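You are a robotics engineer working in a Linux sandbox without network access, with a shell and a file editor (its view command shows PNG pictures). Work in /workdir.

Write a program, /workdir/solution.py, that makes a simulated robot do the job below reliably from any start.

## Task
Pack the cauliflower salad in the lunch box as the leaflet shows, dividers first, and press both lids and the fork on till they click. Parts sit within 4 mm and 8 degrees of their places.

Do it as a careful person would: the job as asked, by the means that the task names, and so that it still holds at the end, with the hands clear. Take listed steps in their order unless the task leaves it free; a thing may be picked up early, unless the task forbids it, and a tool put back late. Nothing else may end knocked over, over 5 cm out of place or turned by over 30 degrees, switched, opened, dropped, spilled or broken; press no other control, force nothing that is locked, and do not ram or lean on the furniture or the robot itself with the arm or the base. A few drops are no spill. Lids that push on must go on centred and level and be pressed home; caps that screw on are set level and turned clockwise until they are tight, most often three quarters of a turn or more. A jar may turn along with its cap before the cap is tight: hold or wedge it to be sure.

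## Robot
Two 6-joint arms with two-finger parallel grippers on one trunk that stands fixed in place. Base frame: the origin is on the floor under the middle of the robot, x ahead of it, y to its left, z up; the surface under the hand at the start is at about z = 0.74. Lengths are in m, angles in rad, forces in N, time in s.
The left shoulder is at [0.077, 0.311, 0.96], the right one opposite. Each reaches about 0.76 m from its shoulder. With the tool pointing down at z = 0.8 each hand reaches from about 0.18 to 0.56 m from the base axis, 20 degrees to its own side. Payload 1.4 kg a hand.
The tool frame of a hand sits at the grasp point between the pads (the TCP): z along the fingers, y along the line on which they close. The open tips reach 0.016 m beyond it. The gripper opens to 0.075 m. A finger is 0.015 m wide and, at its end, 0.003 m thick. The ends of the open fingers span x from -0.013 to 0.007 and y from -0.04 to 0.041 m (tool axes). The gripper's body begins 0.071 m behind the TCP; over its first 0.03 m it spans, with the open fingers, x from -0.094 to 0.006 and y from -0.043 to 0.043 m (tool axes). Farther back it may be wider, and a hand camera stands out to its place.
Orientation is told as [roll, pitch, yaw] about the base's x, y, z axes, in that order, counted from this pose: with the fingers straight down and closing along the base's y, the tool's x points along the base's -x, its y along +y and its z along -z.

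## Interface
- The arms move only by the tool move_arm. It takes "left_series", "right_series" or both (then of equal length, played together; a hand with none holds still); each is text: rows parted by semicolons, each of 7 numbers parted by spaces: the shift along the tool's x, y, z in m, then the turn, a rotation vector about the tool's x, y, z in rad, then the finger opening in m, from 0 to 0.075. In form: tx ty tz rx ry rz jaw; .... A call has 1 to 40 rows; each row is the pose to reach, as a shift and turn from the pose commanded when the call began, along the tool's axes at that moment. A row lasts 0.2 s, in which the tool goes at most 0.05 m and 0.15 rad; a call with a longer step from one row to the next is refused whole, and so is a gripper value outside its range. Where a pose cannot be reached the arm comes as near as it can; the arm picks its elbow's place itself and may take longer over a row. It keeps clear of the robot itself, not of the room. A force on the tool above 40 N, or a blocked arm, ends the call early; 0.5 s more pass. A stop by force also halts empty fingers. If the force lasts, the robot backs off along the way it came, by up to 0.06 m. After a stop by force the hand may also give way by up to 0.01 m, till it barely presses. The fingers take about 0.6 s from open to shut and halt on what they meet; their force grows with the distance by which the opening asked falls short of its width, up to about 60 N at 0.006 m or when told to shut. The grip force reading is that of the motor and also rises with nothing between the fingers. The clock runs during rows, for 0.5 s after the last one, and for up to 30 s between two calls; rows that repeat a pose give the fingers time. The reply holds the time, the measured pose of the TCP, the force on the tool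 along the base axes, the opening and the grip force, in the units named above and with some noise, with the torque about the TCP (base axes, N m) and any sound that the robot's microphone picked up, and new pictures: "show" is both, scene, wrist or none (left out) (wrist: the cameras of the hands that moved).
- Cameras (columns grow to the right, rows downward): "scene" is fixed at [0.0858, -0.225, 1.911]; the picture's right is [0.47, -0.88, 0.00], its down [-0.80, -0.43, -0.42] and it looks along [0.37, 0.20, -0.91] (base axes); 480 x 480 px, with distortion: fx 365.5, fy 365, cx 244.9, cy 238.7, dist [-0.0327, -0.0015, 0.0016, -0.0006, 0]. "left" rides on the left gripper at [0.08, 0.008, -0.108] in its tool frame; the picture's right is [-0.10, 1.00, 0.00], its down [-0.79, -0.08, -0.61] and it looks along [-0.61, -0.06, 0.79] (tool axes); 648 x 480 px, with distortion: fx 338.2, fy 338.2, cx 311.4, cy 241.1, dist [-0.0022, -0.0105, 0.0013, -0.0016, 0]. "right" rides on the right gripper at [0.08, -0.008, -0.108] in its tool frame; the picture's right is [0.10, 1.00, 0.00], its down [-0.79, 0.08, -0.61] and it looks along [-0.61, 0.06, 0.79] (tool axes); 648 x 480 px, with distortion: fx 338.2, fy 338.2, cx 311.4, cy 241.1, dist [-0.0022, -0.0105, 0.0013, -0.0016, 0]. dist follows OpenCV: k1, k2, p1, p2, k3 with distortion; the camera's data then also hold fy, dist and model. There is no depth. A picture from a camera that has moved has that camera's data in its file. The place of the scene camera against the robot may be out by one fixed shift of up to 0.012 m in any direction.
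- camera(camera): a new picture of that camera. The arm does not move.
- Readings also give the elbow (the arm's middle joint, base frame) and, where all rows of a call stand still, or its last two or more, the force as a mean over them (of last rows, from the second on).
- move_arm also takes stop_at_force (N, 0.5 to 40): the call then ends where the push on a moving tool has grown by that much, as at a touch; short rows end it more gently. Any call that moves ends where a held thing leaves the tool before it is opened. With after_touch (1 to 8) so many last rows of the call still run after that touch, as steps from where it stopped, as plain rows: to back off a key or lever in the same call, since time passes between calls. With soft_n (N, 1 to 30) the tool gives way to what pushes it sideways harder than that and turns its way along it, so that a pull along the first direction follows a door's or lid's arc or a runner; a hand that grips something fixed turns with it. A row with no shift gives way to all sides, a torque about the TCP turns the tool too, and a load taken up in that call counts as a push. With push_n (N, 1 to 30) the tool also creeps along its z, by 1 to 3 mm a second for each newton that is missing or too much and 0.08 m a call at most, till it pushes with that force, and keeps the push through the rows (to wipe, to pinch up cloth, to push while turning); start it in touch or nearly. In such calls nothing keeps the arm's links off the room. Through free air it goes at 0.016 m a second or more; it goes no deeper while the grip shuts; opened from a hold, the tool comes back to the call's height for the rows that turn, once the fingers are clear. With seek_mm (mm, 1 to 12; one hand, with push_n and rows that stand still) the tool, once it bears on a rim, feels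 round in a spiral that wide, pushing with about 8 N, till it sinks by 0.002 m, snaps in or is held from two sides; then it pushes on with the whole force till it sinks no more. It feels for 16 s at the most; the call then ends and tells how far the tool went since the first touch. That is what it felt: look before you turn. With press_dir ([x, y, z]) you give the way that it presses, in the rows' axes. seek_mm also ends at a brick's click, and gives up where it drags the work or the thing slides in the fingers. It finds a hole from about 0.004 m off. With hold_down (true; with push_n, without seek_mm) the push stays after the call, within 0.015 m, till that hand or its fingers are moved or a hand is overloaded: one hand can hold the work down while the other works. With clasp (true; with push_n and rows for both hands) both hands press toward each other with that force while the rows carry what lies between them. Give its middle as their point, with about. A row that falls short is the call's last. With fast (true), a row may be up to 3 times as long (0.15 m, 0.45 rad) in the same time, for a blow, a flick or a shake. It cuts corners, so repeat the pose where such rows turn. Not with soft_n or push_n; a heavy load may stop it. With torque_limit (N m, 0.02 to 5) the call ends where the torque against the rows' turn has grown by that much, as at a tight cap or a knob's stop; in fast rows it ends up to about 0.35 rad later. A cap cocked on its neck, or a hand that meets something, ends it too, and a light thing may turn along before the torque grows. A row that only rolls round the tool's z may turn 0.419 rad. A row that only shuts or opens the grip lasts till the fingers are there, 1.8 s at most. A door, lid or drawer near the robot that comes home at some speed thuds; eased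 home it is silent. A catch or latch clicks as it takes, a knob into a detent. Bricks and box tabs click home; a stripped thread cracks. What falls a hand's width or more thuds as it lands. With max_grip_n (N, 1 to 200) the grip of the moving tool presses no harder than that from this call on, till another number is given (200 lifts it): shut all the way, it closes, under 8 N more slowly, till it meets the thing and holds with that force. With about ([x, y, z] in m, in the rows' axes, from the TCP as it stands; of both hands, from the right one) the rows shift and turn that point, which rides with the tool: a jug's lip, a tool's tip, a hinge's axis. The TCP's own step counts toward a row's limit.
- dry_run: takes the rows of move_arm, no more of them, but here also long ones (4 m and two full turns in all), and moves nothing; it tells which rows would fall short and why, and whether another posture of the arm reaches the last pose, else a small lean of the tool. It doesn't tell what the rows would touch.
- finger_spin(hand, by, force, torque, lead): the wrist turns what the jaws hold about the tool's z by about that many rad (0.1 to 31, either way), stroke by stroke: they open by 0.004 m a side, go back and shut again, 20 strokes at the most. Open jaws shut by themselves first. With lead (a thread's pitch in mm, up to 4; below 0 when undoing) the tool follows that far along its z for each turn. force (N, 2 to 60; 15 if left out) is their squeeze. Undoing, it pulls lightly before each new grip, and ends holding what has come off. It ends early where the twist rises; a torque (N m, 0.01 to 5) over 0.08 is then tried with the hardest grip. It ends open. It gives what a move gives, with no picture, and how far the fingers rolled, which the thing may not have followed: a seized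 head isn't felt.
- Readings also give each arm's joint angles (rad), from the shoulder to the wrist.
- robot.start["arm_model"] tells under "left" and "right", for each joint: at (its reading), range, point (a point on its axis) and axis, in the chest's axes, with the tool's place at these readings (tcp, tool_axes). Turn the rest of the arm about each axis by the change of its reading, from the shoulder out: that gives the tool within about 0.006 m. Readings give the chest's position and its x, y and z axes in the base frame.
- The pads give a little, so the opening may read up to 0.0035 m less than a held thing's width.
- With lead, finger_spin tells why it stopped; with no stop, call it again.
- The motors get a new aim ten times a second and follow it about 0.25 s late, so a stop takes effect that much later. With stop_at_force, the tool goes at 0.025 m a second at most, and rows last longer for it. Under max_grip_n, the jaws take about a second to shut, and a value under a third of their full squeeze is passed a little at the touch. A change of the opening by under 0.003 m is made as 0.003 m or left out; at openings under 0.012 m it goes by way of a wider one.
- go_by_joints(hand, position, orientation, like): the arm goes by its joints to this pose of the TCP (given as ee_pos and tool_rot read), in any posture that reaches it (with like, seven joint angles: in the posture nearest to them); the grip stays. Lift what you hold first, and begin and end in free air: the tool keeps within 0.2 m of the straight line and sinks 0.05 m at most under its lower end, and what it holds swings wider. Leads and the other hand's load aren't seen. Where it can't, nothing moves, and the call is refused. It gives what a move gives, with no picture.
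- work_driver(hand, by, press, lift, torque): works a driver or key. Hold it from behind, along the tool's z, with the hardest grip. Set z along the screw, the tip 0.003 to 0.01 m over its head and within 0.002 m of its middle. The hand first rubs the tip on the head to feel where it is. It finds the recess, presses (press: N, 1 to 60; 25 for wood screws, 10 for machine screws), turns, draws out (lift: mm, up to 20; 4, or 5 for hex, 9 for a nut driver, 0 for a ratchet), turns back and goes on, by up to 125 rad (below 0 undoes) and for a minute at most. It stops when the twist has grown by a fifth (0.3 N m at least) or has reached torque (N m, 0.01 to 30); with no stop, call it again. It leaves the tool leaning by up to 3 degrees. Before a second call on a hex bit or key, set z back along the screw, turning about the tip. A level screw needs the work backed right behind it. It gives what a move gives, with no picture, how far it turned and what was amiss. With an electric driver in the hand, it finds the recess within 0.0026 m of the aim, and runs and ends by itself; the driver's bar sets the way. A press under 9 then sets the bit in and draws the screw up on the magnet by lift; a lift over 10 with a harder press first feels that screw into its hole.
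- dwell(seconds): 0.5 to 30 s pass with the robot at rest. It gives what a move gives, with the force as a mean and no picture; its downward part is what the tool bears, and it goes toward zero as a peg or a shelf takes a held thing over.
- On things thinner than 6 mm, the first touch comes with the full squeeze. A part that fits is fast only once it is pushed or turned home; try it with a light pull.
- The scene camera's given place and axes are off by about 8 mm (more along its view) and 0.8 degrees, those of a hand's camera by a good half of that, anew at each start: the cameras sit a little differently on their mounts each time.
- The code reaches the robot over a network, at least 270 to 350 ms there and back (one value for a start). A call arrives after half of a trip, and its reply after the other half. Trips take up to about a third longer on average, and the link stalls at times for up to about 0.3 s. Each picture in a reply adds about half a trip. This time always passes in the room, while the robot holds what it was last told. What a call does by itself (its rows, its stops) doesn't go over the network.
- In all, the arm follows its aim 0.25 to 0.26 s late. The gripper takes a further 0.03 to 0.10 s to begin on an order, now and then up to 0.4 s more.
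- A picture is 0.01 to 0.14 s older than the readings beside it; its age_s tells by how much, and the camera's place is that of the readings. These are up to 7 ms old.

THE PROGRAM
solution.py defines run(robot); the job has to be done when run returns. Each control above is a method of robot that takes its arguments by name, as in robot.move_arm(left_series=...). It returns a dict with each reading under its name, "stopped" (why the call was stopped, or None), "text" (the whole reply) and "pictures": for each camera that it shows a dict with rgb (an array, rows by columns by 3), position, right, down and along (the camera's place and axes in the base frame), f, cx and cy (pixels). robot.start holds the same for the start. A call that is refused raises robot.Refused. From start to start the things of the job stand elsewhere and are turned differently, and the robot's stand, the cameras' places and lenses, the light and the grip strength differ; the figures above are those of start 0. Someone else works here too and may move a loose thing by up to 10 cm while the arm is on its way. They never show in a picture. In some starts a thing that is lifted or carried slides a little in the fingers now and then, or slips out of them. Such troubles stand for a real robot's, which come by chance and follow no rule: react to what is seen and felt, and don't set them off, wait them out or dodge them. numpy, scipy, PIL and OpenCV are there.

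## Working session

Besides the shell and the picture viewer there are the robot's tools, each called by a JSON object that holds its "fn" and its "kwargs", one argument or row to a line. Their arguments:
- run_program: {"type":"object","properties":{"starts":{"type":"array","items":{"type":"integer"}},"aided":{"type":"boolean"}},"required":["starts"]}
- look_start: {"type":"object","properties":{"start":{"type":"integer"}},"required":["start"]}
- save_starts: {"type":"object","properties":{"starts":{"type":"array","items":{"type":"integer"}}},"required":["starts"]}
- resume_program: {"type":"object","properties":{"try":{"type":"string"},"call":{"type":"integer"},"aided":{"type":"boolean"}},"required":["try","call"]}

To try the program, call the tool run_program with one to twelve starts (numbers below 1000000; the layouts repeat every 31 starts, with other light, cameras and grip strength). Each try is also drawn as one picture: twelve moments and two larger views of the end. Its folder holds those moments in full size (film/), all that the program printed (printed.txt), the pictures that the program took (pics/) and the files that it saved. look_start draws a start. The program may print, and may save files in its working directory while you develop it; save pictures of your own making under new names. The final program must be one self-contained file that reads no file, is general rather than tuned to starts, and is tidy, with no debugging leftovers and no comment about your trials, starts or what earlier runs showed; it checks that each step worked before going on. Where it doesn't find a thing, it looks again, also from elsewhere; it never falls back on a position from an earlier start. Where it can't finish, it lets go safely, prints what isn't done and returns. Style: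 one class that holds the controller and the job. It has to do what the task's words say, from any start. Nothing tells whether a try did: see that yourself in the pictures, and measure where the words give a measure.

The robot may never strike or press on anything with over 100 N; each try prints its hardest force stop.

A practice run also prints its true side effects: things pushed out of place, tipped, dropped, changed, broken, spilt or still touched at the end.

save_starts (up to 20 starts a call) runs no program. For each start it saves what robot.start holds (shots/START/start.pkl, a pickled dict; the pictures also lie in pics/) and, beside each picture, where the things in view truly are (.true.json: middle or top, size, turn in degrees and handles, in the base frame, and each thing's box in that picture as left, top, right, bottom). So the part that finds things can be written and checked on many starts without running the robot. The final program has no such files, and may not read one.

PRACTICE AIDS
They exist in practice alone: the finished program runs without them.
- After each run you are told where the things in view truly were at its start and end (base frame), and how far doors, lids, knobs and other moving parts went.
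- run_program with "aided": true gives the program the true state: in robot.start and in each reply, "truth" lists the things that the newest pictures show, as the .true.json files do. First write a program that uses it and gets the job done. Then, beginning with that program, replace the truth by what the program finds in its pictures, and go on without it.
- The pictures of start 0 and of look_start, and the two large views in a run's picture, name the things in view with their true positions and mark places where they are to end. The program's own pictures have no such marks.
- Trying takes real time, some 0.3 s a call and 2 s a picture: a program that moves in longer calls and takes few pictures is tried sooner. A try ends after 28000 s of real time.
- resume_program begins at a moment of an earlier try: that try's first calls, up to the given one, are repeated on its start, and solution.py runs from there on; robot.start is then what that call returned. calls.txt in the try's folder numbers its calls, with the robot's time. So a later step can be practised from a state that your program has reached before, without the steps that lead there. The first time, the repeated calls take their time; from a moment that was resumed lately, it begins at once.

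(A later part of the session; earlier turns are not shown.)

```bash
cd /workdir/dev; cat src/g_job.py
```

```text
    # ------------------------------------------------------------------------------ the job

    def misplacement(self, thing, index):
        """How far a thing is from a place, as a share of the 4 mm and 8 degrees that are allowed.
        A divider is judged by its ends, which have to be between the ribs."""
        kind = thing.kind
        gap = inverse(self.seat(kind, index)) @ thing.pose
        turns = np.abs((yaw_of(gap) - np.array(kind.turns) + np.pi) % (2 * np.pi) - np.pi)
        turn = 0 if len(turns) > 2 else turns.min()
        x, y, z = apply(gap, UP[None] * kind.height / 2)[0]
        away = abs(y) + turn * PLATE_BODY.half[0] if kind is DIVIDER else np.hypot(x, y)
        return max(away / 0.004, (z - kind.height / 2) / 0.005, np.hypot(tilt_of(gap), turn) / np.radians(8))

    def next_move(self, kind):
        """The thing to be packed next and the number of its place. What lies amiss in the box comes
        first, and places at the walls come before those in the middle."""
        own = self.of_kind(kind)
        free = [i for i in range(len(kind.places)) if i not in [thing.place for thing in own]]
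        loose = [thing for thing in own if thing.place is None]
        moves = [(thing, i) for thing in loose if self.in_box(middle_of(thing)) for i in free]
        if moves:
            return min(moves, key=lambda move: (kind.places[move[1]][0, 3] == 0,
                                                length(self.seat(kind, move[1])[:3, 3] - middle_of(move[0]))))
        return min(loose, key=lambda thing: thing.tries + length(middle_of(thing) - self.box[:3, 3])), free[0]

    def advance(self, thing, index):
        """Brings a thing one step nearer to its place: by a push if that is enough, else in the fingers."""
        kind, boxed, self.clicked = thing.kind, self.in_box(middle_of(thing)), False
        amiss = self.misplacement(thing, index)
        if not kind.press and amiss < self.allowance(thing):
            thing.place, thing.fast = index, kind is DIVIDER
            return
        leg = self.plan(thing, index)
        pushable = kind is CUCUMBER and boxed and tilt_of(thing.pose) < 0.06
        if pushable and (not leg or amiss < 4 and thing.tries < 8) and self.slide(thing, index, self.side_strokes):
            return
        if leg:
            self.carry(thing, index, leg)
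        elif kind.press and amiss < 1.2:
            self.fasten(thing, index)
        elif kind.free and amiss < 0.9:     # within the tolerance, and there is no sure way to do better
            thing.place, thing.tries = index, max(thing.tries, 5)
        else:
            if boxed and kind.free:
                self.free_up(thing, index)
            thing.sure, thing.tries = False, thing.tries + 1

    def free_up(self, thing, index):
        """Helps the fingers to get at a thing in the box. A neighbour is taken out again, or the thing
        is drawn into the open, which may tip an upright floret and is a last resort for that."""
        if thing.kind is CUCUMBER and thing.tries % 10 < 8 and self.slide(thing, index, self.top_strokes):
            return
        others = [other for other in self.of_kind(thing.kind) if other is not thing and self.in_box(middle_of(other))]
        for other in sorted(others, key=lambda other: length(middle_of(other) - middle_of(thing))):
            leg = length(middle_of(other) - middle_of(thing)) < 0.08 and self.plan(other, None)
            if leg:
                other.place = None
                self.carry(other, None, leg)
                return
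        if has_fallen(thing) or thing.tries > 4:
            self.slide(thing, index, self.top_strokes)

    def carry(self, thing, index, leg):
        """Carries a thing along one leg, and checks how it has come to rest."""
        kind, boxed, fallen = thing.kind, self.in_box(middle_of(thing)), has_fallen(thing)
        meant = thing.pose @ leg.turn @ leg.hold
        picked = self.pick(thing, leg)
        thing.tries += bool(boxed or not picked)
        if not picked:
            self.shunned.append(meant)
            return
        arm = leg.arm
        if not any(arm.held and self.put(arm, leg.spot, index) for _ in range(5 if kind is DIVIDER else 2)):
            thing.tries += 1
            if arm.held:
                self.let_go(arm)
        elif leg.spot is not None:
            thing.sure = not fallen and self.confirm(thing, [self.look(arm)])
        elif kind.press:
            self.fasten(thing, index)
        else:
            view, thing.place = self.look(arm), index
            if not (self.follow_box(view) and self.confirm(thing, [view]) and self.misplacement(thing, index) < 0.6):
                self.inspect([thing])
            if kind is DIVIDER and thing.place is not None:
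                thing.fast, thing.pose = True, self.seat(kind, index)

    def fasten(self, thing, index):
        """Presses home a thing that lies on its place, unless it has clicked already."""
        thing.place = index
        if not self.clicked and (thing.kind is not FORK or self.inspect([thing])):
            self.press(thing)
        if self.clicked:
            thing.fast, thing.sure, thing.pose = True, True, self.seat(thing.kind, index)
        else:
            thing.place, thing.sure = None, False

    @staticmethod
    def allowance(thing):
        """The misplacement that passes. It leaves room for errors of measurement, less after each try."""
        return min(0.72 + 0.04 * thing.tries, 1.0)

    def inspect(self, things):
        """Measures packed things from three sides; those that are amiss count as loose again."""
        views = self.look_around(np.mean([middle_of(thing) for thing in things], 0))
        for thing in things:
            thing.sure = self.confirm(thing, views, 0.03)
            if thing.sure and thing.kind in (FLORET, FORK):     # one that has fallen over looks much the same
                pose = self.examine(thing.kind, thing.pose, views, self.screens(thing)).pose
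                if tilt_of(pose) > (0.5 if thing.kind is FLORET else min(0.3 + 0.1 * thing.tries, 0.8)):
                    thing.pose = pose
            if not thing.sure or self.misplacement(thing, thing.place) > self.allowance(thing):
                thing.place = None
        return all(thing.place is not None for thing in things)

    def pack(self, kind):
        for _ in range(10 * len(kind.places) + 10):
            own = self.of_kind(kind)
            doubtful = [thing for thing in self.things
                        if not thing.sure and (thing.kind is kind or self.in_box(middle_of(thing)))]
            if self.missing(kind):
                self.survey()
                if self.missing(kind):
                    raise RuntimeError(f"a {kind.name} was not found")
            elif doubtful:
                self.study(doubtful[0])
            elif any(thing.place is None for thing in own):
                self.advance(*self.next_move(kind))
            elif not kind.free or self.inspect(own):
                return
        raise RuntimeError(f"a {kind.name} is not in its place")

    def prepare(self):
        self.locate_box()
        for arm in (self.right, self.left):
            self.calibrate(arm)
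        self.sightings = []
        self.survey()

    def review(self):
        """Measures the loose food once more before the lid shuts it in, and repacks what has shifted."""
        for kind in (FLORET, CUCUMBER):
            for thing in self.of_kind(kind):
                thing.tries = max(thing.tries, 2)
            self.pack(kind)

    def work(self):
        try:
            self.prepare()
            for kind in STEPS:
                if kind is BOX_LID:
                    self.review()
                self.pack(kind)
        except (RuntimeError, ValueError, IndexError, cv2.error, self.robot.Refused) as trouble:
            print("Stopped:", trouble)
        for arm in self.arms:
            if arm.held:
                self.let_go(arm)
            self.park(arm)
        undone = [kind.name for kind in STEPS
                  if sum(thing.place is not None for thing in self.of_kind(kind)) < len(kind.places)]
        print("Not done: " + ", ".join(undone) if undone else "The lunch box is packed and shut, with the fork on it.")
```

```bash
cd /workdir/dev; cat devrun.py
```

```text
"""Development runner: logs against the truth and keeps checkpoints."""
from job import *
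from harness import *
import glob
NAMES={'floret':'raw floret','corn cup':'sweet corn cup','fork':'picnic fork'}
def mm(x): return np.round(np.asarray(x,float)*1e3,1).tolist()
def dg(x): return np.round(np.degrees(x),1).tolist()
class Dev(Packer):
    quiet=True
    def say(s,*a): print(s.robot.n,*a,flush=True)
    def look(s,arm):
        v=super().look(arm);v.n=s.robot.n
        for t in s.robot.truth or []:
            if t['name']=='lunch box': s.tbox=t
        pickle.dump((s.robot.n,arm.side,v.pose,s.tool(arm),s.box,[(t.kind.name,t.pose,t.place,t is arm.held) for t in s.things],arm.grip if arm.held else None,arm.greys[:20],arm.width),open('views.pkl','ab'))
        return v
    def true(s,thing):
        T=[t for t in s.robot.truth or [] if t['name']==NAMES.get(thing.kind.name,thing.kind.name)]
        return min(T,key=lambda t:length(t['centre']-middle_of(thing))) if T else None
    def err(s,thing):
        t=s.true(thing)
        return 'e%s t%d/%d'%(mm(middle_of(thing)-t['centre']),np.degrees(tilt_of(thing.pose)),t['tilt']) if t else ''
    def rel(s,thing):
        """estimated and true offset from the nearest place, in the box frame"""
        t=s.true(thing);P=min(thing.kind.places,key=lambda P:length((s.box@P)[:3,3]-thing.pose[:3,3]));m=P[:3,3]+UP*thing.kind.height/2
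        e=apply(inverse(s.box),middle_of(thing)[None])[0]-m;o='est%s t%d'%(mm(e),np.degrees(tilt_of(thing.pose)))
        if t and hasattr(s,'tbox'): o+=' TRUE%s t%d'%(mm(about(2,-yaw_of(s.box))@(np.array(t['centre'])-s.tbox['centre']+(0,0,.025))-m),t['tilt'])
        return o
    def confirm(s,thing,views,*a):
        before=thing.pose;r=super().confirm(thing,views,*a);f=s.last_confirm
        s.say('  confirm',thing.kind.name[:8],len(views),'sc%.2f seen%.2f'%(f.score,f.seen),'d',mm(f.pose[:3,3]-before[:3,3]),s.rel(thing) if s.in_box(middle_of(thing)) else s.err(thing));return r
    def follow_box(s,view):
        if s.covered(): s.say('  covered');return False
        b=s.box;r=super().follow_box(view);f=s.last_box
        if not s.quiet or not r: s.say('  box sh%.2f seen%.2f'%(f.share,f.seen),'d',mm(f.pose[:3,3]-b[:3,3]),dg(yaw_of(f.pose)-yaw_of(b)),'z',mm(f.pose[2,3]-TABLE),'e',mm(f.pose[:2,3]-s.tbox['centre'][:2]) if hasattr(s,'tbox') else '')
        return r
    def check_grip(s,arm,view):
        g=inverse(arm.grip);r=super().check_grip(arm,view);f=s.last_grip;d=offset(inverse(s.tool(arm))@f.pose,g)
        s.say('  grip sc%.2f seen%.2f'%(f.score,f.seen),'w',mm(arm.width),'d',mm(d[:3]),dg(d[3:]),s.err(arm.held));return r
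    def lower(s,arm,goal,heights,lever):
        r=super().lower(arm,goal,heights,lever);d=offset(s.tool(arm),goal)
        s.say('  down',mm(d[:3]),dg(d[3:]),'att',np.round(np.degrees(angles_of(goal))).tolist(),'F',arm.force.round(0).tolist());return r
    def line_up(s,arm,goal,entry,lever):
        r=super().line_up(arm,goal,entry,lever)
        if not r: s.say('  HELD UP',mm(offset(s.tool(arm),goal)[:3]),'F',arm.force.round(0).tolist())
        return r
    def release(s,arm):
        t=arm.held
        if s.in_box(middle_of(t)): s.say('  let go',s.rel(t).split(' TRUE')[0],'F',arm.force.round(0).tolist())
        super().release(arm)
    def pick(s,thing,leg):
        s.say('PICK',thing.kind.name,thing.pose[:2,3].round(3),leg.arm.side,'cost%.1f'%leg.cost,'direct' if leg.spot is None else leg.spot[:2,3].round(2))
        r=super().pick(thing,leg)
        if not r: s.say('  PICK FAILED w',mm(leg.arm.width))
        return r
    def put(s,*a):
        r=super().put(*a)
        if not r: s.say('  PUT FAILED')
        return r
    def press(s,thing):
        s.say('PRESS',thing.kind.name);s.last_force=None;super().press(thing);s.say('  pressed',s.last_force,s.clicked)
    def slide(s,thing,index,strokes):
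        s.say('SLIDE',strokes.__name__,s.rel(thing));r=super().slide(thing,index,strokes)
        s.say('  slid to',s.rel(thing).split(' TRUE')[0]) if r else s.say('  NO SLIDE')
        return r
    def study(s,thing):
        s.say('STUDY',thing.kind.name,thing.pose[:2,3].round(3));super().study(thing);s.say('  studied',[round(float(f.score),2) for f in s.last_finds],s.rel(thing) if s.in_box(middle_of(thing)) else s.err(thing))
    def inspect(s,things):
        s.say('INSPECT',len(things));return super().inspect(things)
    def survey(s):
        s.say('SURVEY');super().survey();s.say('  missing',[(k.name,s.missing(k)) for k in STEPS if s.missing(k)],'unsure',[t.kind.name for t in s.things if not t.sure])
    def admit(s,finds,least):
        n=len(s.things);super().admit(finds,least)
        if n>3 and finds: s.say('  admit',[(f.kind.name[:6],round(float(f.score),2)) for f in finds if f.score>.15],[(t.kind.name,s.err(t)) for t in s.things[n:]])
    def plan(s,thing,place):
        r=super().plan(thing,place)
        if r is None: s.say('NO PLAN',thing.kind.name,thing.pose[:3,3].round(3),dg(tilt_of(thing.pose)))
        return r
    def prepare(s):
        if s.box is None: super().prepare()
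    def next_move(s,kind):
        s.save();return super().next_move(kind)
    def pack(s,kind):
        s.save();super().pack(kind);s.say('DONE',kind.name)
    def save(s):
        pickle.dump({k:v for k,v in s.__dict__.items() if k not in('robot','drops','stage') and not k.startswith(('last_','all_'))},open('ck%d.pkl'%s.robot.n,'wb'))
    @classmethod
    def resume(cls,robot,run,n):
        s=cls.__new__(cls);s.__dict__.update(pickle.load(open('/workdir/runs/%s/ck%d.pkl'%(run,n),'rb')));s.robot=Rec(robot);s.robot.n=n
        for t in s.things: t.kind=[k for k in STEPS if k.name==t.kind.name][0]
        s.shunned=getattr(s,'shunned',[]);s.clicked=False;s.refuted=[([k for k in STEPS if k.name==a.name][0],b) for a,b in getattr(s,'refuted',[])]
        for a in s.arms: a.slipped=False
        for t in s.things: t.doubted=getattr(t,'doubted',False)
        if run.startswith('013'):
            s.room=ROBOT_BODY+carried(s.board,[BOARD,LEAFLET,WALL])+s.room[5:]
            for t in s.of_kind(DIVIDER): t.pose,t.fast=s.seat(DIVIDER,t.place),True
        return s
class Drop(Dev):
    """Practice only: opens the fingers at chosen moments. drops: {kind name: [stage or None for each carry]}"""
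    drops={};stage=None
    def fumble(s,arm):
        s.say('*** DROP',arm.held.kind.name,s.stage,arm.held.pose[:3,3].round(3));s.stage=None
        Packer.play(s,arm,[arm.aim]*3,min(OPEN,arm.width+.012));Packer.play(s,arm,[arm.aim]*6,0.0)
    def pick(s,thing,leg):
        r=super().pick(thing,leg);todo=s.drops.get(thing.kind.name)
        s.stage=todo.pop(0) if r and todo else None
        if s.stage=='rise': s.fumble(leg.arm);return False
        return r
    def drive(s,arm,path,**o):
        if arm.held and isinstance(s.stage,float):
            super().drive(arm,path[:int(len(path)*s.stage)+1]);s.fumble(arm);return 'lost'
        return super().drive(arm,path,**o)
    def line_up(s,arm,goal,entry,lever):
        if arm.held and s.stage=='hover': s.fumble(arm)
        if arm.held and s.stage=='half': s.creep(arm,raised(goal,.035),lever);s.fumble(arm)
        return super().line_up(arm,goal,entry,lever)
def whole(robot,p=None):
    p=p or Dev(Rec(robot));t=time.time();c=time.process_time()
    p.work();p.say('END',int(time.time()-t),int(time.process_time()-c))
def only(*kinds):
    class Part(Dev):
        def review(s): pass
        def pack(s,kind):
            if any(kind is k for k in kinds): super().pack(kind)
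    return Part
```

```bash
cd /workdir/dev; cat src/f_plan.py
```

```text
    # ------------------------------------------------------------------------------ planning

    def seat(self, kind, index):
        """The pose that a thing is to have in the end. The pot's lid goes where the pot stands."""
        pose = self.box @ kind.places[index]
        if kind is POT_LID:
            pose[:2, 3] = apply(self.of_kind(POT)[0].pose, POT.height * UP[None])[0, :2]
        return pose

    def appraise(self, arm, tools, jaw, blocks):
        """What it costs to work at each tool pose with this opening; infinite where it cannot be done,
        and more where the work has failed before."""
        room = np.minimum(self.reach(arm, tools), self.reach(arm, raised(tools, HOVER)))
        cost, ok = np.full(room.shape, np.inf), (room > 0) & (np.abs(tools[..., 2, 1]) < 0.9)
        free = np.concatenate([self.clearance(arm, batch, hand_points(jaw), blocks, 0.007)
                               for batch in np.array_split(tools[ok], 1 + ok.sum() // 1000)])
        slant = np.arccos(np.clip(-tools[ok][:, 2, 2], -1, 1))
        cost[ok] = (np.where(free > -0.001, ((0.007 - free) / 0.004) ** 2, np.inf) + ramp(room[ok], 0.2, 0)
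                    + 1.5 * np.maximum(slant - 0.35, 0)
                    + 4 * ramp(slant, 0.55, 0.95) * self.in_box(tools[ok][:, :3, 3]))
        for tool in self.shunned:
            alike = ramp((tools[..., :3, :3] * tool[:3, :3]).sum((-1, -2)), 2.4, 2.9)
            cost += alike * (length(tools[..., :3, 3] - tool[:3, 3]) < 0.015)
        return cost

    def cheapest(self, arm, thing, pose, grips, give=NO_SLACK, shove=NO_SLACK):
        """For each grip the least cost of having a thing at a pose, and the shove, turn and slack that
        give it. A steep slack is only for a thing that was taken lying even steeper."""
        turns = frame(about(2, np.array(thing.kind.turns)))
        variants = (shove.poses[:, None, None] @ turns[:, None] @ give.poses).reshape(-1, 4, 4)
        extra = (shove.cost[:, None] + np.tile(give.cost, len(turns))).reshape(-1, 1)
        extra = np.where(variants[:, 2, 2:3] < np.minimum(0.6, -grips[:, 2, 2]), np.inf, extra)
        blocks = thickened(self.obstacles(thing), apply(pose, UP[None] * thing.kind.height / 2)[0])
        cost = self.appraise(arm, (pose @ variants)[:, None] @ grips, thing.kind.width + 0.004, blocks) + extra
        return cost.min(0), variants[cost.argmin(0)]

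    def leeway(self, thing, index):
        """How the fingers may move a thing that is hard to get at as they take it: in the box they
        shove it toward its place, and on the lid they roll the fork."""
        if index is None or not self.in_box(middle_of(thing)):
            return NO_SLACK
        if thing.kind is FORK:
            return FORK.slacks[0]
        way = unit((self.seat(thing.kind, index)[:3, 3] - middle_of(thing)) * (1, 1, 0)) @ thing.pose[:3, :3]
        return Record(poses=frame(pos=np.outer(thing.kind.shoves, way)), cost=500 * np.array(thing.kind.shoves))

    def spots(self, thing, count=8):
        """Free and level places on the table for a thing, first those that both arms reach best."""
        low, high = self.board[:2, 3] + TABLE_LOW + 0.015, self.board[:2, 3] + TABLE_HIGH - 0.015
        yaws = np.arange(4) * np.pi / 2 if len(thing.kind.turns) <= 2 else [0]
        x, y, yaw = grid(np.arange(low[0], high[0], 0.02), np.arange(-0.4, 0.4, 0.02), yaws).T
        poses = frame(about(2, yaw), np.c_[x, y, 0 * x + TABLE + 0.01])
        points = apply(poses, thing.kind.edges * (1, 1, 0))
        height, step = self.ground(points)
        blocks = [block for block in self.obstacles(thing) if block.half[2] > BOARD.half[2] or block.half[0] < 0.1]
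        room = nearest(points, blocks + [solid(self.box, BOX_SIZE)], 0.05).min(1)
        usable = ((points[..., :2] > low) & (points[..., :2] < high)).all((1, 2)) & (room > 0.012)
        usable &= (np.ptp(height, axis=1) == 0) & (step.min(1) > 0.006)
        poses[:, 2, 3] = height[:, 0]
        rank = np.max([length(poses[:, :3, 3] - shoulder) for shoulder in SHOULDER.values()], 0) - 2 * room
        chosen = []
        for i in np.nonzero(usable)[0][np.argsort(rank[usable])]:
            if all(np.hypot(x[i] - x[j], y[i] - y[j]) > 0.05 or yaw[i] != yaw[j] for j in chosen):
                chosen.append(i)
            if len(chosen) == count * len(yaws):
                break
        return poses[chosen]

    def plan(self, thing, index):
        """The cheapest first leg toward a place in the box: straight there, or to a spot on the table
        from which either hand takes the thing anew. With no place given, a leg to such a spot.
        None if there is no way."""
        kind = thing.kind
        ways = kind.fallen_holds if kind.fallen_holds and has_fallen(thing) else kind.holds
        grips, own = ways.poses, ways.cost
        takes = [self.cheapest(arm, thing, thing.pose, grips, shove=self.leeway(thing, index)) for arm in self.arms]
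        leaves = [0 * own if index is None else
                  self.cheapest(arm, thing, self.seat(kind, index), grips, kind.slacks[index])[0] for arm in self.arms]

        def legs(spot, ends, rest):
            for arm, (take, turns), end in zip(self.arms, takes, ends):
                i = np.argmin(own + take + end)
                yield Record(arm=arm, hold=grips[i], turn=turns[i], spot=spot, cost=own[i] + take[i] + end[i] + rest)

        best = min(legs(None, leaves, np.inf if index is None else 0), key=lambda leg: leg.cost)
        least = RELAY + min((own + take).min() for take, _ in takes) + min((own + leave).min() for leave in leaves)
        for spot in self.spots(thing) if kind is not DIVIDER else ():
            if best.cost > least + 0.1:
                there = [self.cheapest(arm, thing, spot, grips, kind.table_slack)[0] for arm in self.arms]
                rest = RELAY + min((own + self.cheapest(arm, thing, spot, grips)[0] + leave).min()
                                   for arm, leave in zip(self.arms, leaves))
                best = min(best, *legs(spot, there, rest), key=lambda leg: leg.cost)
        return best if np.isfinite(best.cost) else None

    def opening(self, thing, tool, width):
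        """The opening that leaves the fingers as clear of the thing as of all that they open toward."""
        jaws = np.minimum(width + np.arange(0.004, 0.025, 0.001), OPEN)
        blocks = thickened(self.obstacles(thing), tool[:3, 3])
        points = apply(tool, np.array([hand_points(jaw) for jaw in jaws]))
        gaps = np.minimum(points[..., 2] - TABLE, nearest(points, blocks, 0.05))
        nearing = gaps < gaps[0] - 0.04 * (jaws - jaws[0])[:, None]
        return jaws[np.argmax(np.minimum((jaws - width) / 2, np.where(nearing, gaps, np.inf).min(1)))]

    # ------------------------------------------------------------------------------ taking and leaving

    def line_up(self, arm, goal, entry, lever):
        """Sinks to the entry height over a pose of the tool, a little aside if that is clearer of the
        rims on the way. Tells whether it got there."""
        asides = frame(pos=grid(*[np.linspace(-0.004, 0.004, 5)] * 2, [0]))
        ways = asides[:, None] @ self.above(arm, goal, np.linspace(entry, max(entry, 0.04), 5))
        room = self.clearance(arm, ways, self.bulk(arm), thickened(self.obstacles(arm.held), goal[:3, 3]), 0.008)
        aside = asides[np.argmin(((0.008 - room) ** 2).sum(1) + 0.5 * length(asides[:, :3, 3]) ** 2)]
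        for height in [height for height in (0.058, 0.035) if height > entry + 0.005] + [entry]:
            stage = aside @ self.above(arm, goal, height)
            self.creep(arm, stage, lever)
        if self.held_up(arm, stage) and self.creep(arm, stage, lever) and self.held_up(arm, stage):
            return False
        self.settle(arm, self.above(arm, goal, entry), lever)
        return True

    def lower(self, arm, goal, heights, lever):
        """Sinks through these heights over a pose unless it is held up. Tells how far above the pose the tool ends."""
        for stage in self.above(arm, goal, heights):
            self.creep(arm, stage, lever, free=False)
            if length(offset(self.tool(arm), stage)[:3]) > 0.0025:
                self.creep(arm, stage, lever, free=False)
            if self.tool(arm)[2, 3] > stage[2, 3] + 0.006:
                break
        return self.tool(arm)[2, 3] - goal[2, 3]

    def pick(self, thing, leg):
        """Takes a thing up as planned. Tells whether it is in the hand."""
        arm, kind = leg.arm, thing.kind
        planned = thing.pose @ leg.turn @ leg.hold
        if not self.travel(arm, self.above(arm, planned, HOVER)):
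            return False
        view = self.look(arm)
        if self.in_box(middle_of(thing)):
            self.follow_box(view)
        thing.sure = self.confirm(thing, [view])
        goal = thing.pose @ leg.turn @ leg.hold
        if not thing.sure or length(offset(goal, planned)[:3]) > 0.012 or self.reach(arm, goal) < -0.015:
            return False
        jaw = self.opening(thing, goal, kind.width)
        self.set_jaw(arm, jaw)
        down = self.line_up(arm, goal, 0.02, 0.04) and self.lower(arm, goal, (0.01, 0), 0.04) < 0.005
        if down:
            self.set_jaw(arm, 0, max_grip_n=kind.squeeze)
        if not down or abs(arm.width - kind.width) > 0.006:
            self.set_jaw(arm, jaw)
            self.rise(arm)
            thing.sure = False
            return False
        # The fingers centre the thing between them and turn it square to them.
        meant, thing.pose = inverse(leg.hold), thing.pose @ leg.turn
        miss = offset(inverse(self.tool(arm)) @ thing.pose, meant) * (1, 0, 1, 0, 1, 0)
        arm.held, arm.grip = thing, inverse(moved(meant, miss))
        if kind is DIVIDER and not self.in_box(middle_of(thing)):
            self.room = self.room + carried(thing.pose, [RACK])
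        self.rise(arm)
        return arm.held is not None

    def check_grip(self, arm, view):
        """Corrects where the held thing sits in the fingers. If it has swung round between them,
        that counts as a slip."""
        thing, tool, best = arm.held, self.tool(arm), None
        for swing in (0, 0.2, -0.2, 0.4, -0.4) if thing.kind is POT_LID else (0,):
            guess = tool @ frame(about(1, swing), PAD) @ frame(pos=-PAD) @ inverse(arm.grip)
            spread = [0.003, 0.0007, 0.003, 0.005, 0.03, 0.005]
            found = fit([view], guess, thing.kind.held_parts, spread, (20, 12, 6, 4), axes=tool[:3, :3])
            found.score = found.share * float(ramp(found.seen, 0.1, 0.3)) - 0.15 * bool(swing)
            best = found if best is None or found.score > best.score else best
        self.last_grip = best
        if best.score > 0.25:
            arm.slipped |= length(offset(best.pose @ arm.grip, tool)[3:]) > 0.15
            arm.grip = inverse(best.pose) @ tool
        thing.pose = tool @ inverse(arm.grip)

    def put(self, arm, spot, index):
        """Sets the held thing down on a spot, or else at its place. Tells whether it did."""
        thing, kind, doubt = arm.held, arm.held.kind, True
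        for _ in range(4):
            target, give = (self.seat(kind, index), kind.slacks[index]) if spot is None else (spot, kind.table_slack)
            cost, (variant,) = self.cheapest(arm, thing, target, arm.grip[None], give)
            planned = target @ variant @ arm.grip
            there = np.isfinite(cost[0]) and self.travel(arm, raised(planned, HOVER))
            if not np.isfinite(cost[0]) or not arm.held:
                return False
            if not there:
                self.shunned.append(planned)
                continue
            view = self.look(arm)
            self.check_grip(arm, view)
            if spot is None:
                if not self.follow_box(view) and doubt:
                    doubt = False
                    self.recover_box(self.other(arm))
                    if not arm.held:
                        return False
                    continue
                target = self.seat(kind, index)
            if length(offset(target @ variant @ arm.grip, planned) * (1, 1, 1, 0.1, 0.1, 0.1)) < 0.012:
                return self.set_down(arm, target, variant, index if spot is None else None)
        return False

    def aim_over(self, arm, index, variant, lever, recheck):
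        """Lines the held thing up over its place by sight."""
        thing, kind = arm.held, arm.held.kind
        for _ in range(3):
            view = self.look(arm)
            if recheck:
                self.check_grip(arm, view)
            seen, wanted = self.follow_box(view), raised(self.seat(kind, index) @ variant, kind.descent[0])
            miss = length((apply(thing.pose, kind.edges) - apply(wanted, kind.edges))[:, :2]).mean()
            if miss < 0.001 or not self.settle(arm, wanted @ arm.grip, lever) or not seen or arm.slipped:
                break

    def set_down(self, arm, target, variant, index):
        """Lowers the held thing and lets it go. If it is held up over its place, it is lifted and offered anew."""
        thing, kind = arm.held, arm.held.kind
        lever = length(apply(inverse(arm.grip), kind.edges)).max()
        nudges = kind.nudges if index is not None else [(0, 0)]
        for tries, nudge in enumerate(nudges):
            pose = shift(*nudge, 0 if index is None else kind.rest) @ variant
            goal = target @ pose @ arm.grip
            if tries:
                tool = self.tool(arm)
                self.creep(arm, raised(tool, goal[2, 3] + kind.descent[0] + 0.003 - tool[2, 3]), lever, free=False)
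            elif not self.line_up(arm, goal, kind.descent[0], lever):
                break
            if not arm.slipped and index is not None:
                self.aim_over(arm, index, pose, lever, tries > 0 or kind is DIVIDER)
                target = self.seat(kind, index)
                goal = target @ pose @ arm.grip
            short = 1 if arm.slipped else self.lower(arm, goal, kind.descent[1:], lever)
            if index is not None and not self.clicked and short < 0.011 and (short > 0.003 or kind.free):
                self.settle(arm, goal, lever, free=False)
                short = self.tool(arm)[2, 3] - goal[2, 3]
            home = short < (0.003 if kind.press and tries < len(nudges) - 1 else 0.005)
            if kind is FORK and index is not None:      # it would roll over on the lip of its clip
                home &= abs((self.tool(arm) - goal)[:3, 3] @ target[:3, 1]) < 0.002
            if home and kind is POT_LID and index is not None and not arm.slipped and not self.clicked:
                self.check_grip(arm, self.look(arm))
                home = length((self.tool(arm) - goal)[:2, 3]) < 0.005
            if arm.slipped:
                break
            if home or self.clicked:
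                self.release(arm)
                thing.pose = target @ level(0, 0, 0, yaw_of(variant))
                return True
        self.shunned.append(goal)
        self.rise(arm, max(target[2, 3] + HOVER - thing.pose[2, 3], 0.03) if arm.held else HOVER)
        return False

    def release(self, arm):
        """Opens the fingers, wider if the thing is tilted and needs room to right itself, and lifts them."""
        thing, tool, arm.held = arm.held, self.tool(arm), None
        swing = 1.5 * thing.kind.height * abs(thing.pose[:2, 2] @ tool[:2, 1])
        self.set_jaw(arm, self.opening(thing, tool, max(arm.width + 0.001, thing.kind.width - 0.001) + swing))
        self.rise(arm, plumb=abs(tool[2, 1]) < 0.3)

    def set_aside(self, arm):
        """Leaves the held thing on a free spot of the table."""
        thing = arm.held
        for spot in self.spots(thing, 20):
            if not arm.held or self.put(arm, spot, None):
                break
        thing.sure = False

    def let_go(self, arm):
        """Frees the hand: on a free spot if there is one, else on whatever is below it."""
        self.set_aside(arm)
        if arm.held:
            start = self.tool(arm)
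            path = line(start, raised(start, TABLE - arm.held.pose[2, 3]), step=0.005)
            self.drive(arm, path[np.logical_and.accumulate(self.reach(arm, path) > -0.02)], stop_at_force=12)
        if arm.held:
            self.release(arm)

    def side_strokes(self, thing, index):
        """Paths on which the backs of the shut fingers push a thing toward its place, and their cost."""
        way, gap = PUSHES[:, :3, 1], (self.seat(thing.kind, index) - thing.pose)[:3, 3] * (1, 1, 0)
        along = way @ gap
        side, miss = np.sign(along), length(gap - along[:, None] * way)
        stops = np.array([-0.004 * side, 0.4 * along, along, -0.001 * side]) - side * (thing.kind.width / 2 + 0.005)
        return frame(pos=top_of(thing) + stops[..., None] * way) @ PUSHES, np.where(miss < 0.0025, 1000 * miss, np.inf)

    def top_strokes(self, thing, index):
        """Paths on which a fingertip on top of a thing draws it into the open, or toward its place if it
        could not be taken there either, and their cost. One that may roll is touched behind its top."""
        ways = ring(0.028, 0)[::5] @ self.box[:3, :3].T
        room = nearest(middle_of(thing) + ways, self.obstacles(thing), 0.05)
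        way, rolls, pose = ways[room.argmax()], thing.kind is FLORET or has_fallen(thing), thing.pose
        thing.pose = frame(pos=0.7 * way) @ pose
        helps = room.max() > 0.015 and (rolls or self.plan(thing, index))
        thing.pose = pose
        if not helps:
            gap = (self.seat(thing.kind, index) - pose)[:3, 3] * (1, 1, 0)
            way = gap + 0.006 * unit(gap)       # the soft arm loses that much of a stroke
        paths = frame(pos=top_of(thing) + np.array([[-0.25 * rolls * way], [way]])) @ PUSHES
        return paths, np.inf if rolls and not helps else 2 * (1 - np.abs(PUSHES[:, :3, 1] @ unit(way)))

    def slide(self, thing, index, strokes):
        """Slides a thing over the box's floor on the best of these strokes. Tells whether there was one."""
        paths, extra = strokes(thing, index)
        blocks = thickened(self.obstacles(thing), middle_of(thing))
        costs = [2 * self.appraise(arm, paths, 0, blocks).max(0) + extra for arm in self.arms]
        side, best = np.unravel_index(np.argmin(costs), np.shape(costs))
        arm = self.arms[side]
        if not np.isfinite(costs[side][best]) or not self.travel(arm, raised(paths[0, best], HOVER)):
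            return False
        self.set_jaw(arm, 0)
        view = self.look(arm)
        if self.follow_box(view) and self.confirm(thing, [view]):
            start, *stops = strokes(thing, index)[0][:, best]
            if self.line_up(arm, start, 0.02, 0.04) and self.lower(arm, start, (0.01, 0), 0.04) < 0.018:
                for stop in stops:
                    self.creep(arm, stop, 0.04, free=False)
                thing.pose = frame(pos=(self.tool(arm) - start)[:3, 3] * (1, 1, 0)) @ thing.pose
            self.rise(arm)
        thing.sure, thing.tries = False, thing.tries + 1
        return True

    def press(self, thing):
        """Presses on a thing with the fingertips, harder and harder, till it clicks."""
        jaw, point = thing.kind.press
        heading, lean = grid((0, np.pi) if jaw else ROUND, np.arange(-0.2, 0.92, 0.05)).T
        tips = np.c_[np.where(lean > 0, 0.007, -0.005), 0 * lean, 0.016 + 0 * lean]
        holds = frame(attitude(heading, lean), point) @ frame(pos=-tips)
        costs = []
        for arm in self.arms:
            tools = thing.pose @ holds
            room = np.minimum(self.reach(arm, tools), self.reach(arm, raised(tools, HOVER)))
            free = self.clearance(arm, tools, hand_points(jaw), self.obstacles(thing), 0.01)
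            cost = ramp(room, 0.4, 0) + np.abs(lean - 0.1) - 50 * free
            costs.append(np.where((room > 0.05) & (free > 0), cost, np.inf))
        side, best = np.unravel_index(np.argmin(costs), np.shape(costs))
        arm = self.arms[side]
        if not np.isfinite(costs[side][best]) or not self.travel(arm, raised(thing.pose @ holds[best], HOVER)):
            return
        self.set_jaw(arm, jaw)
        view = self.look(arm)
        self.follow_box(view)
        if not self.confirm(thing, [view], 0.03) or self.misplacement(thing, thing.place) > 1.2:
            return
        goal = raised(level(*thing.pose[:3, 3], yaw_of(thing.pose)) @ holds[best], -0.002)
        self.line_up(arm, goal, 0.012, 0.03)
        self.lower(arm, goal, (0,), 0.03)
        tip = apply(forward(arm.side, arm.q), tips[best][None])[0]
        rest, per_newton = arm.aim, -jacobian(arm.side, arm.q, tip)[2] / JOINT_STIFFNESS
        for force in range(4, 40, 3):
            stopped = self.play(arm, [rest + force * per_newton] * 3, jaw)
            self.last_force = force
            if stopped or self.clicked or arm.force[2] > 33:
                break
        if not stopped:
            self.play(arm, [rest + force * per_newton / 2, rest, rest], jaw)
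        self.rise(arm)
```

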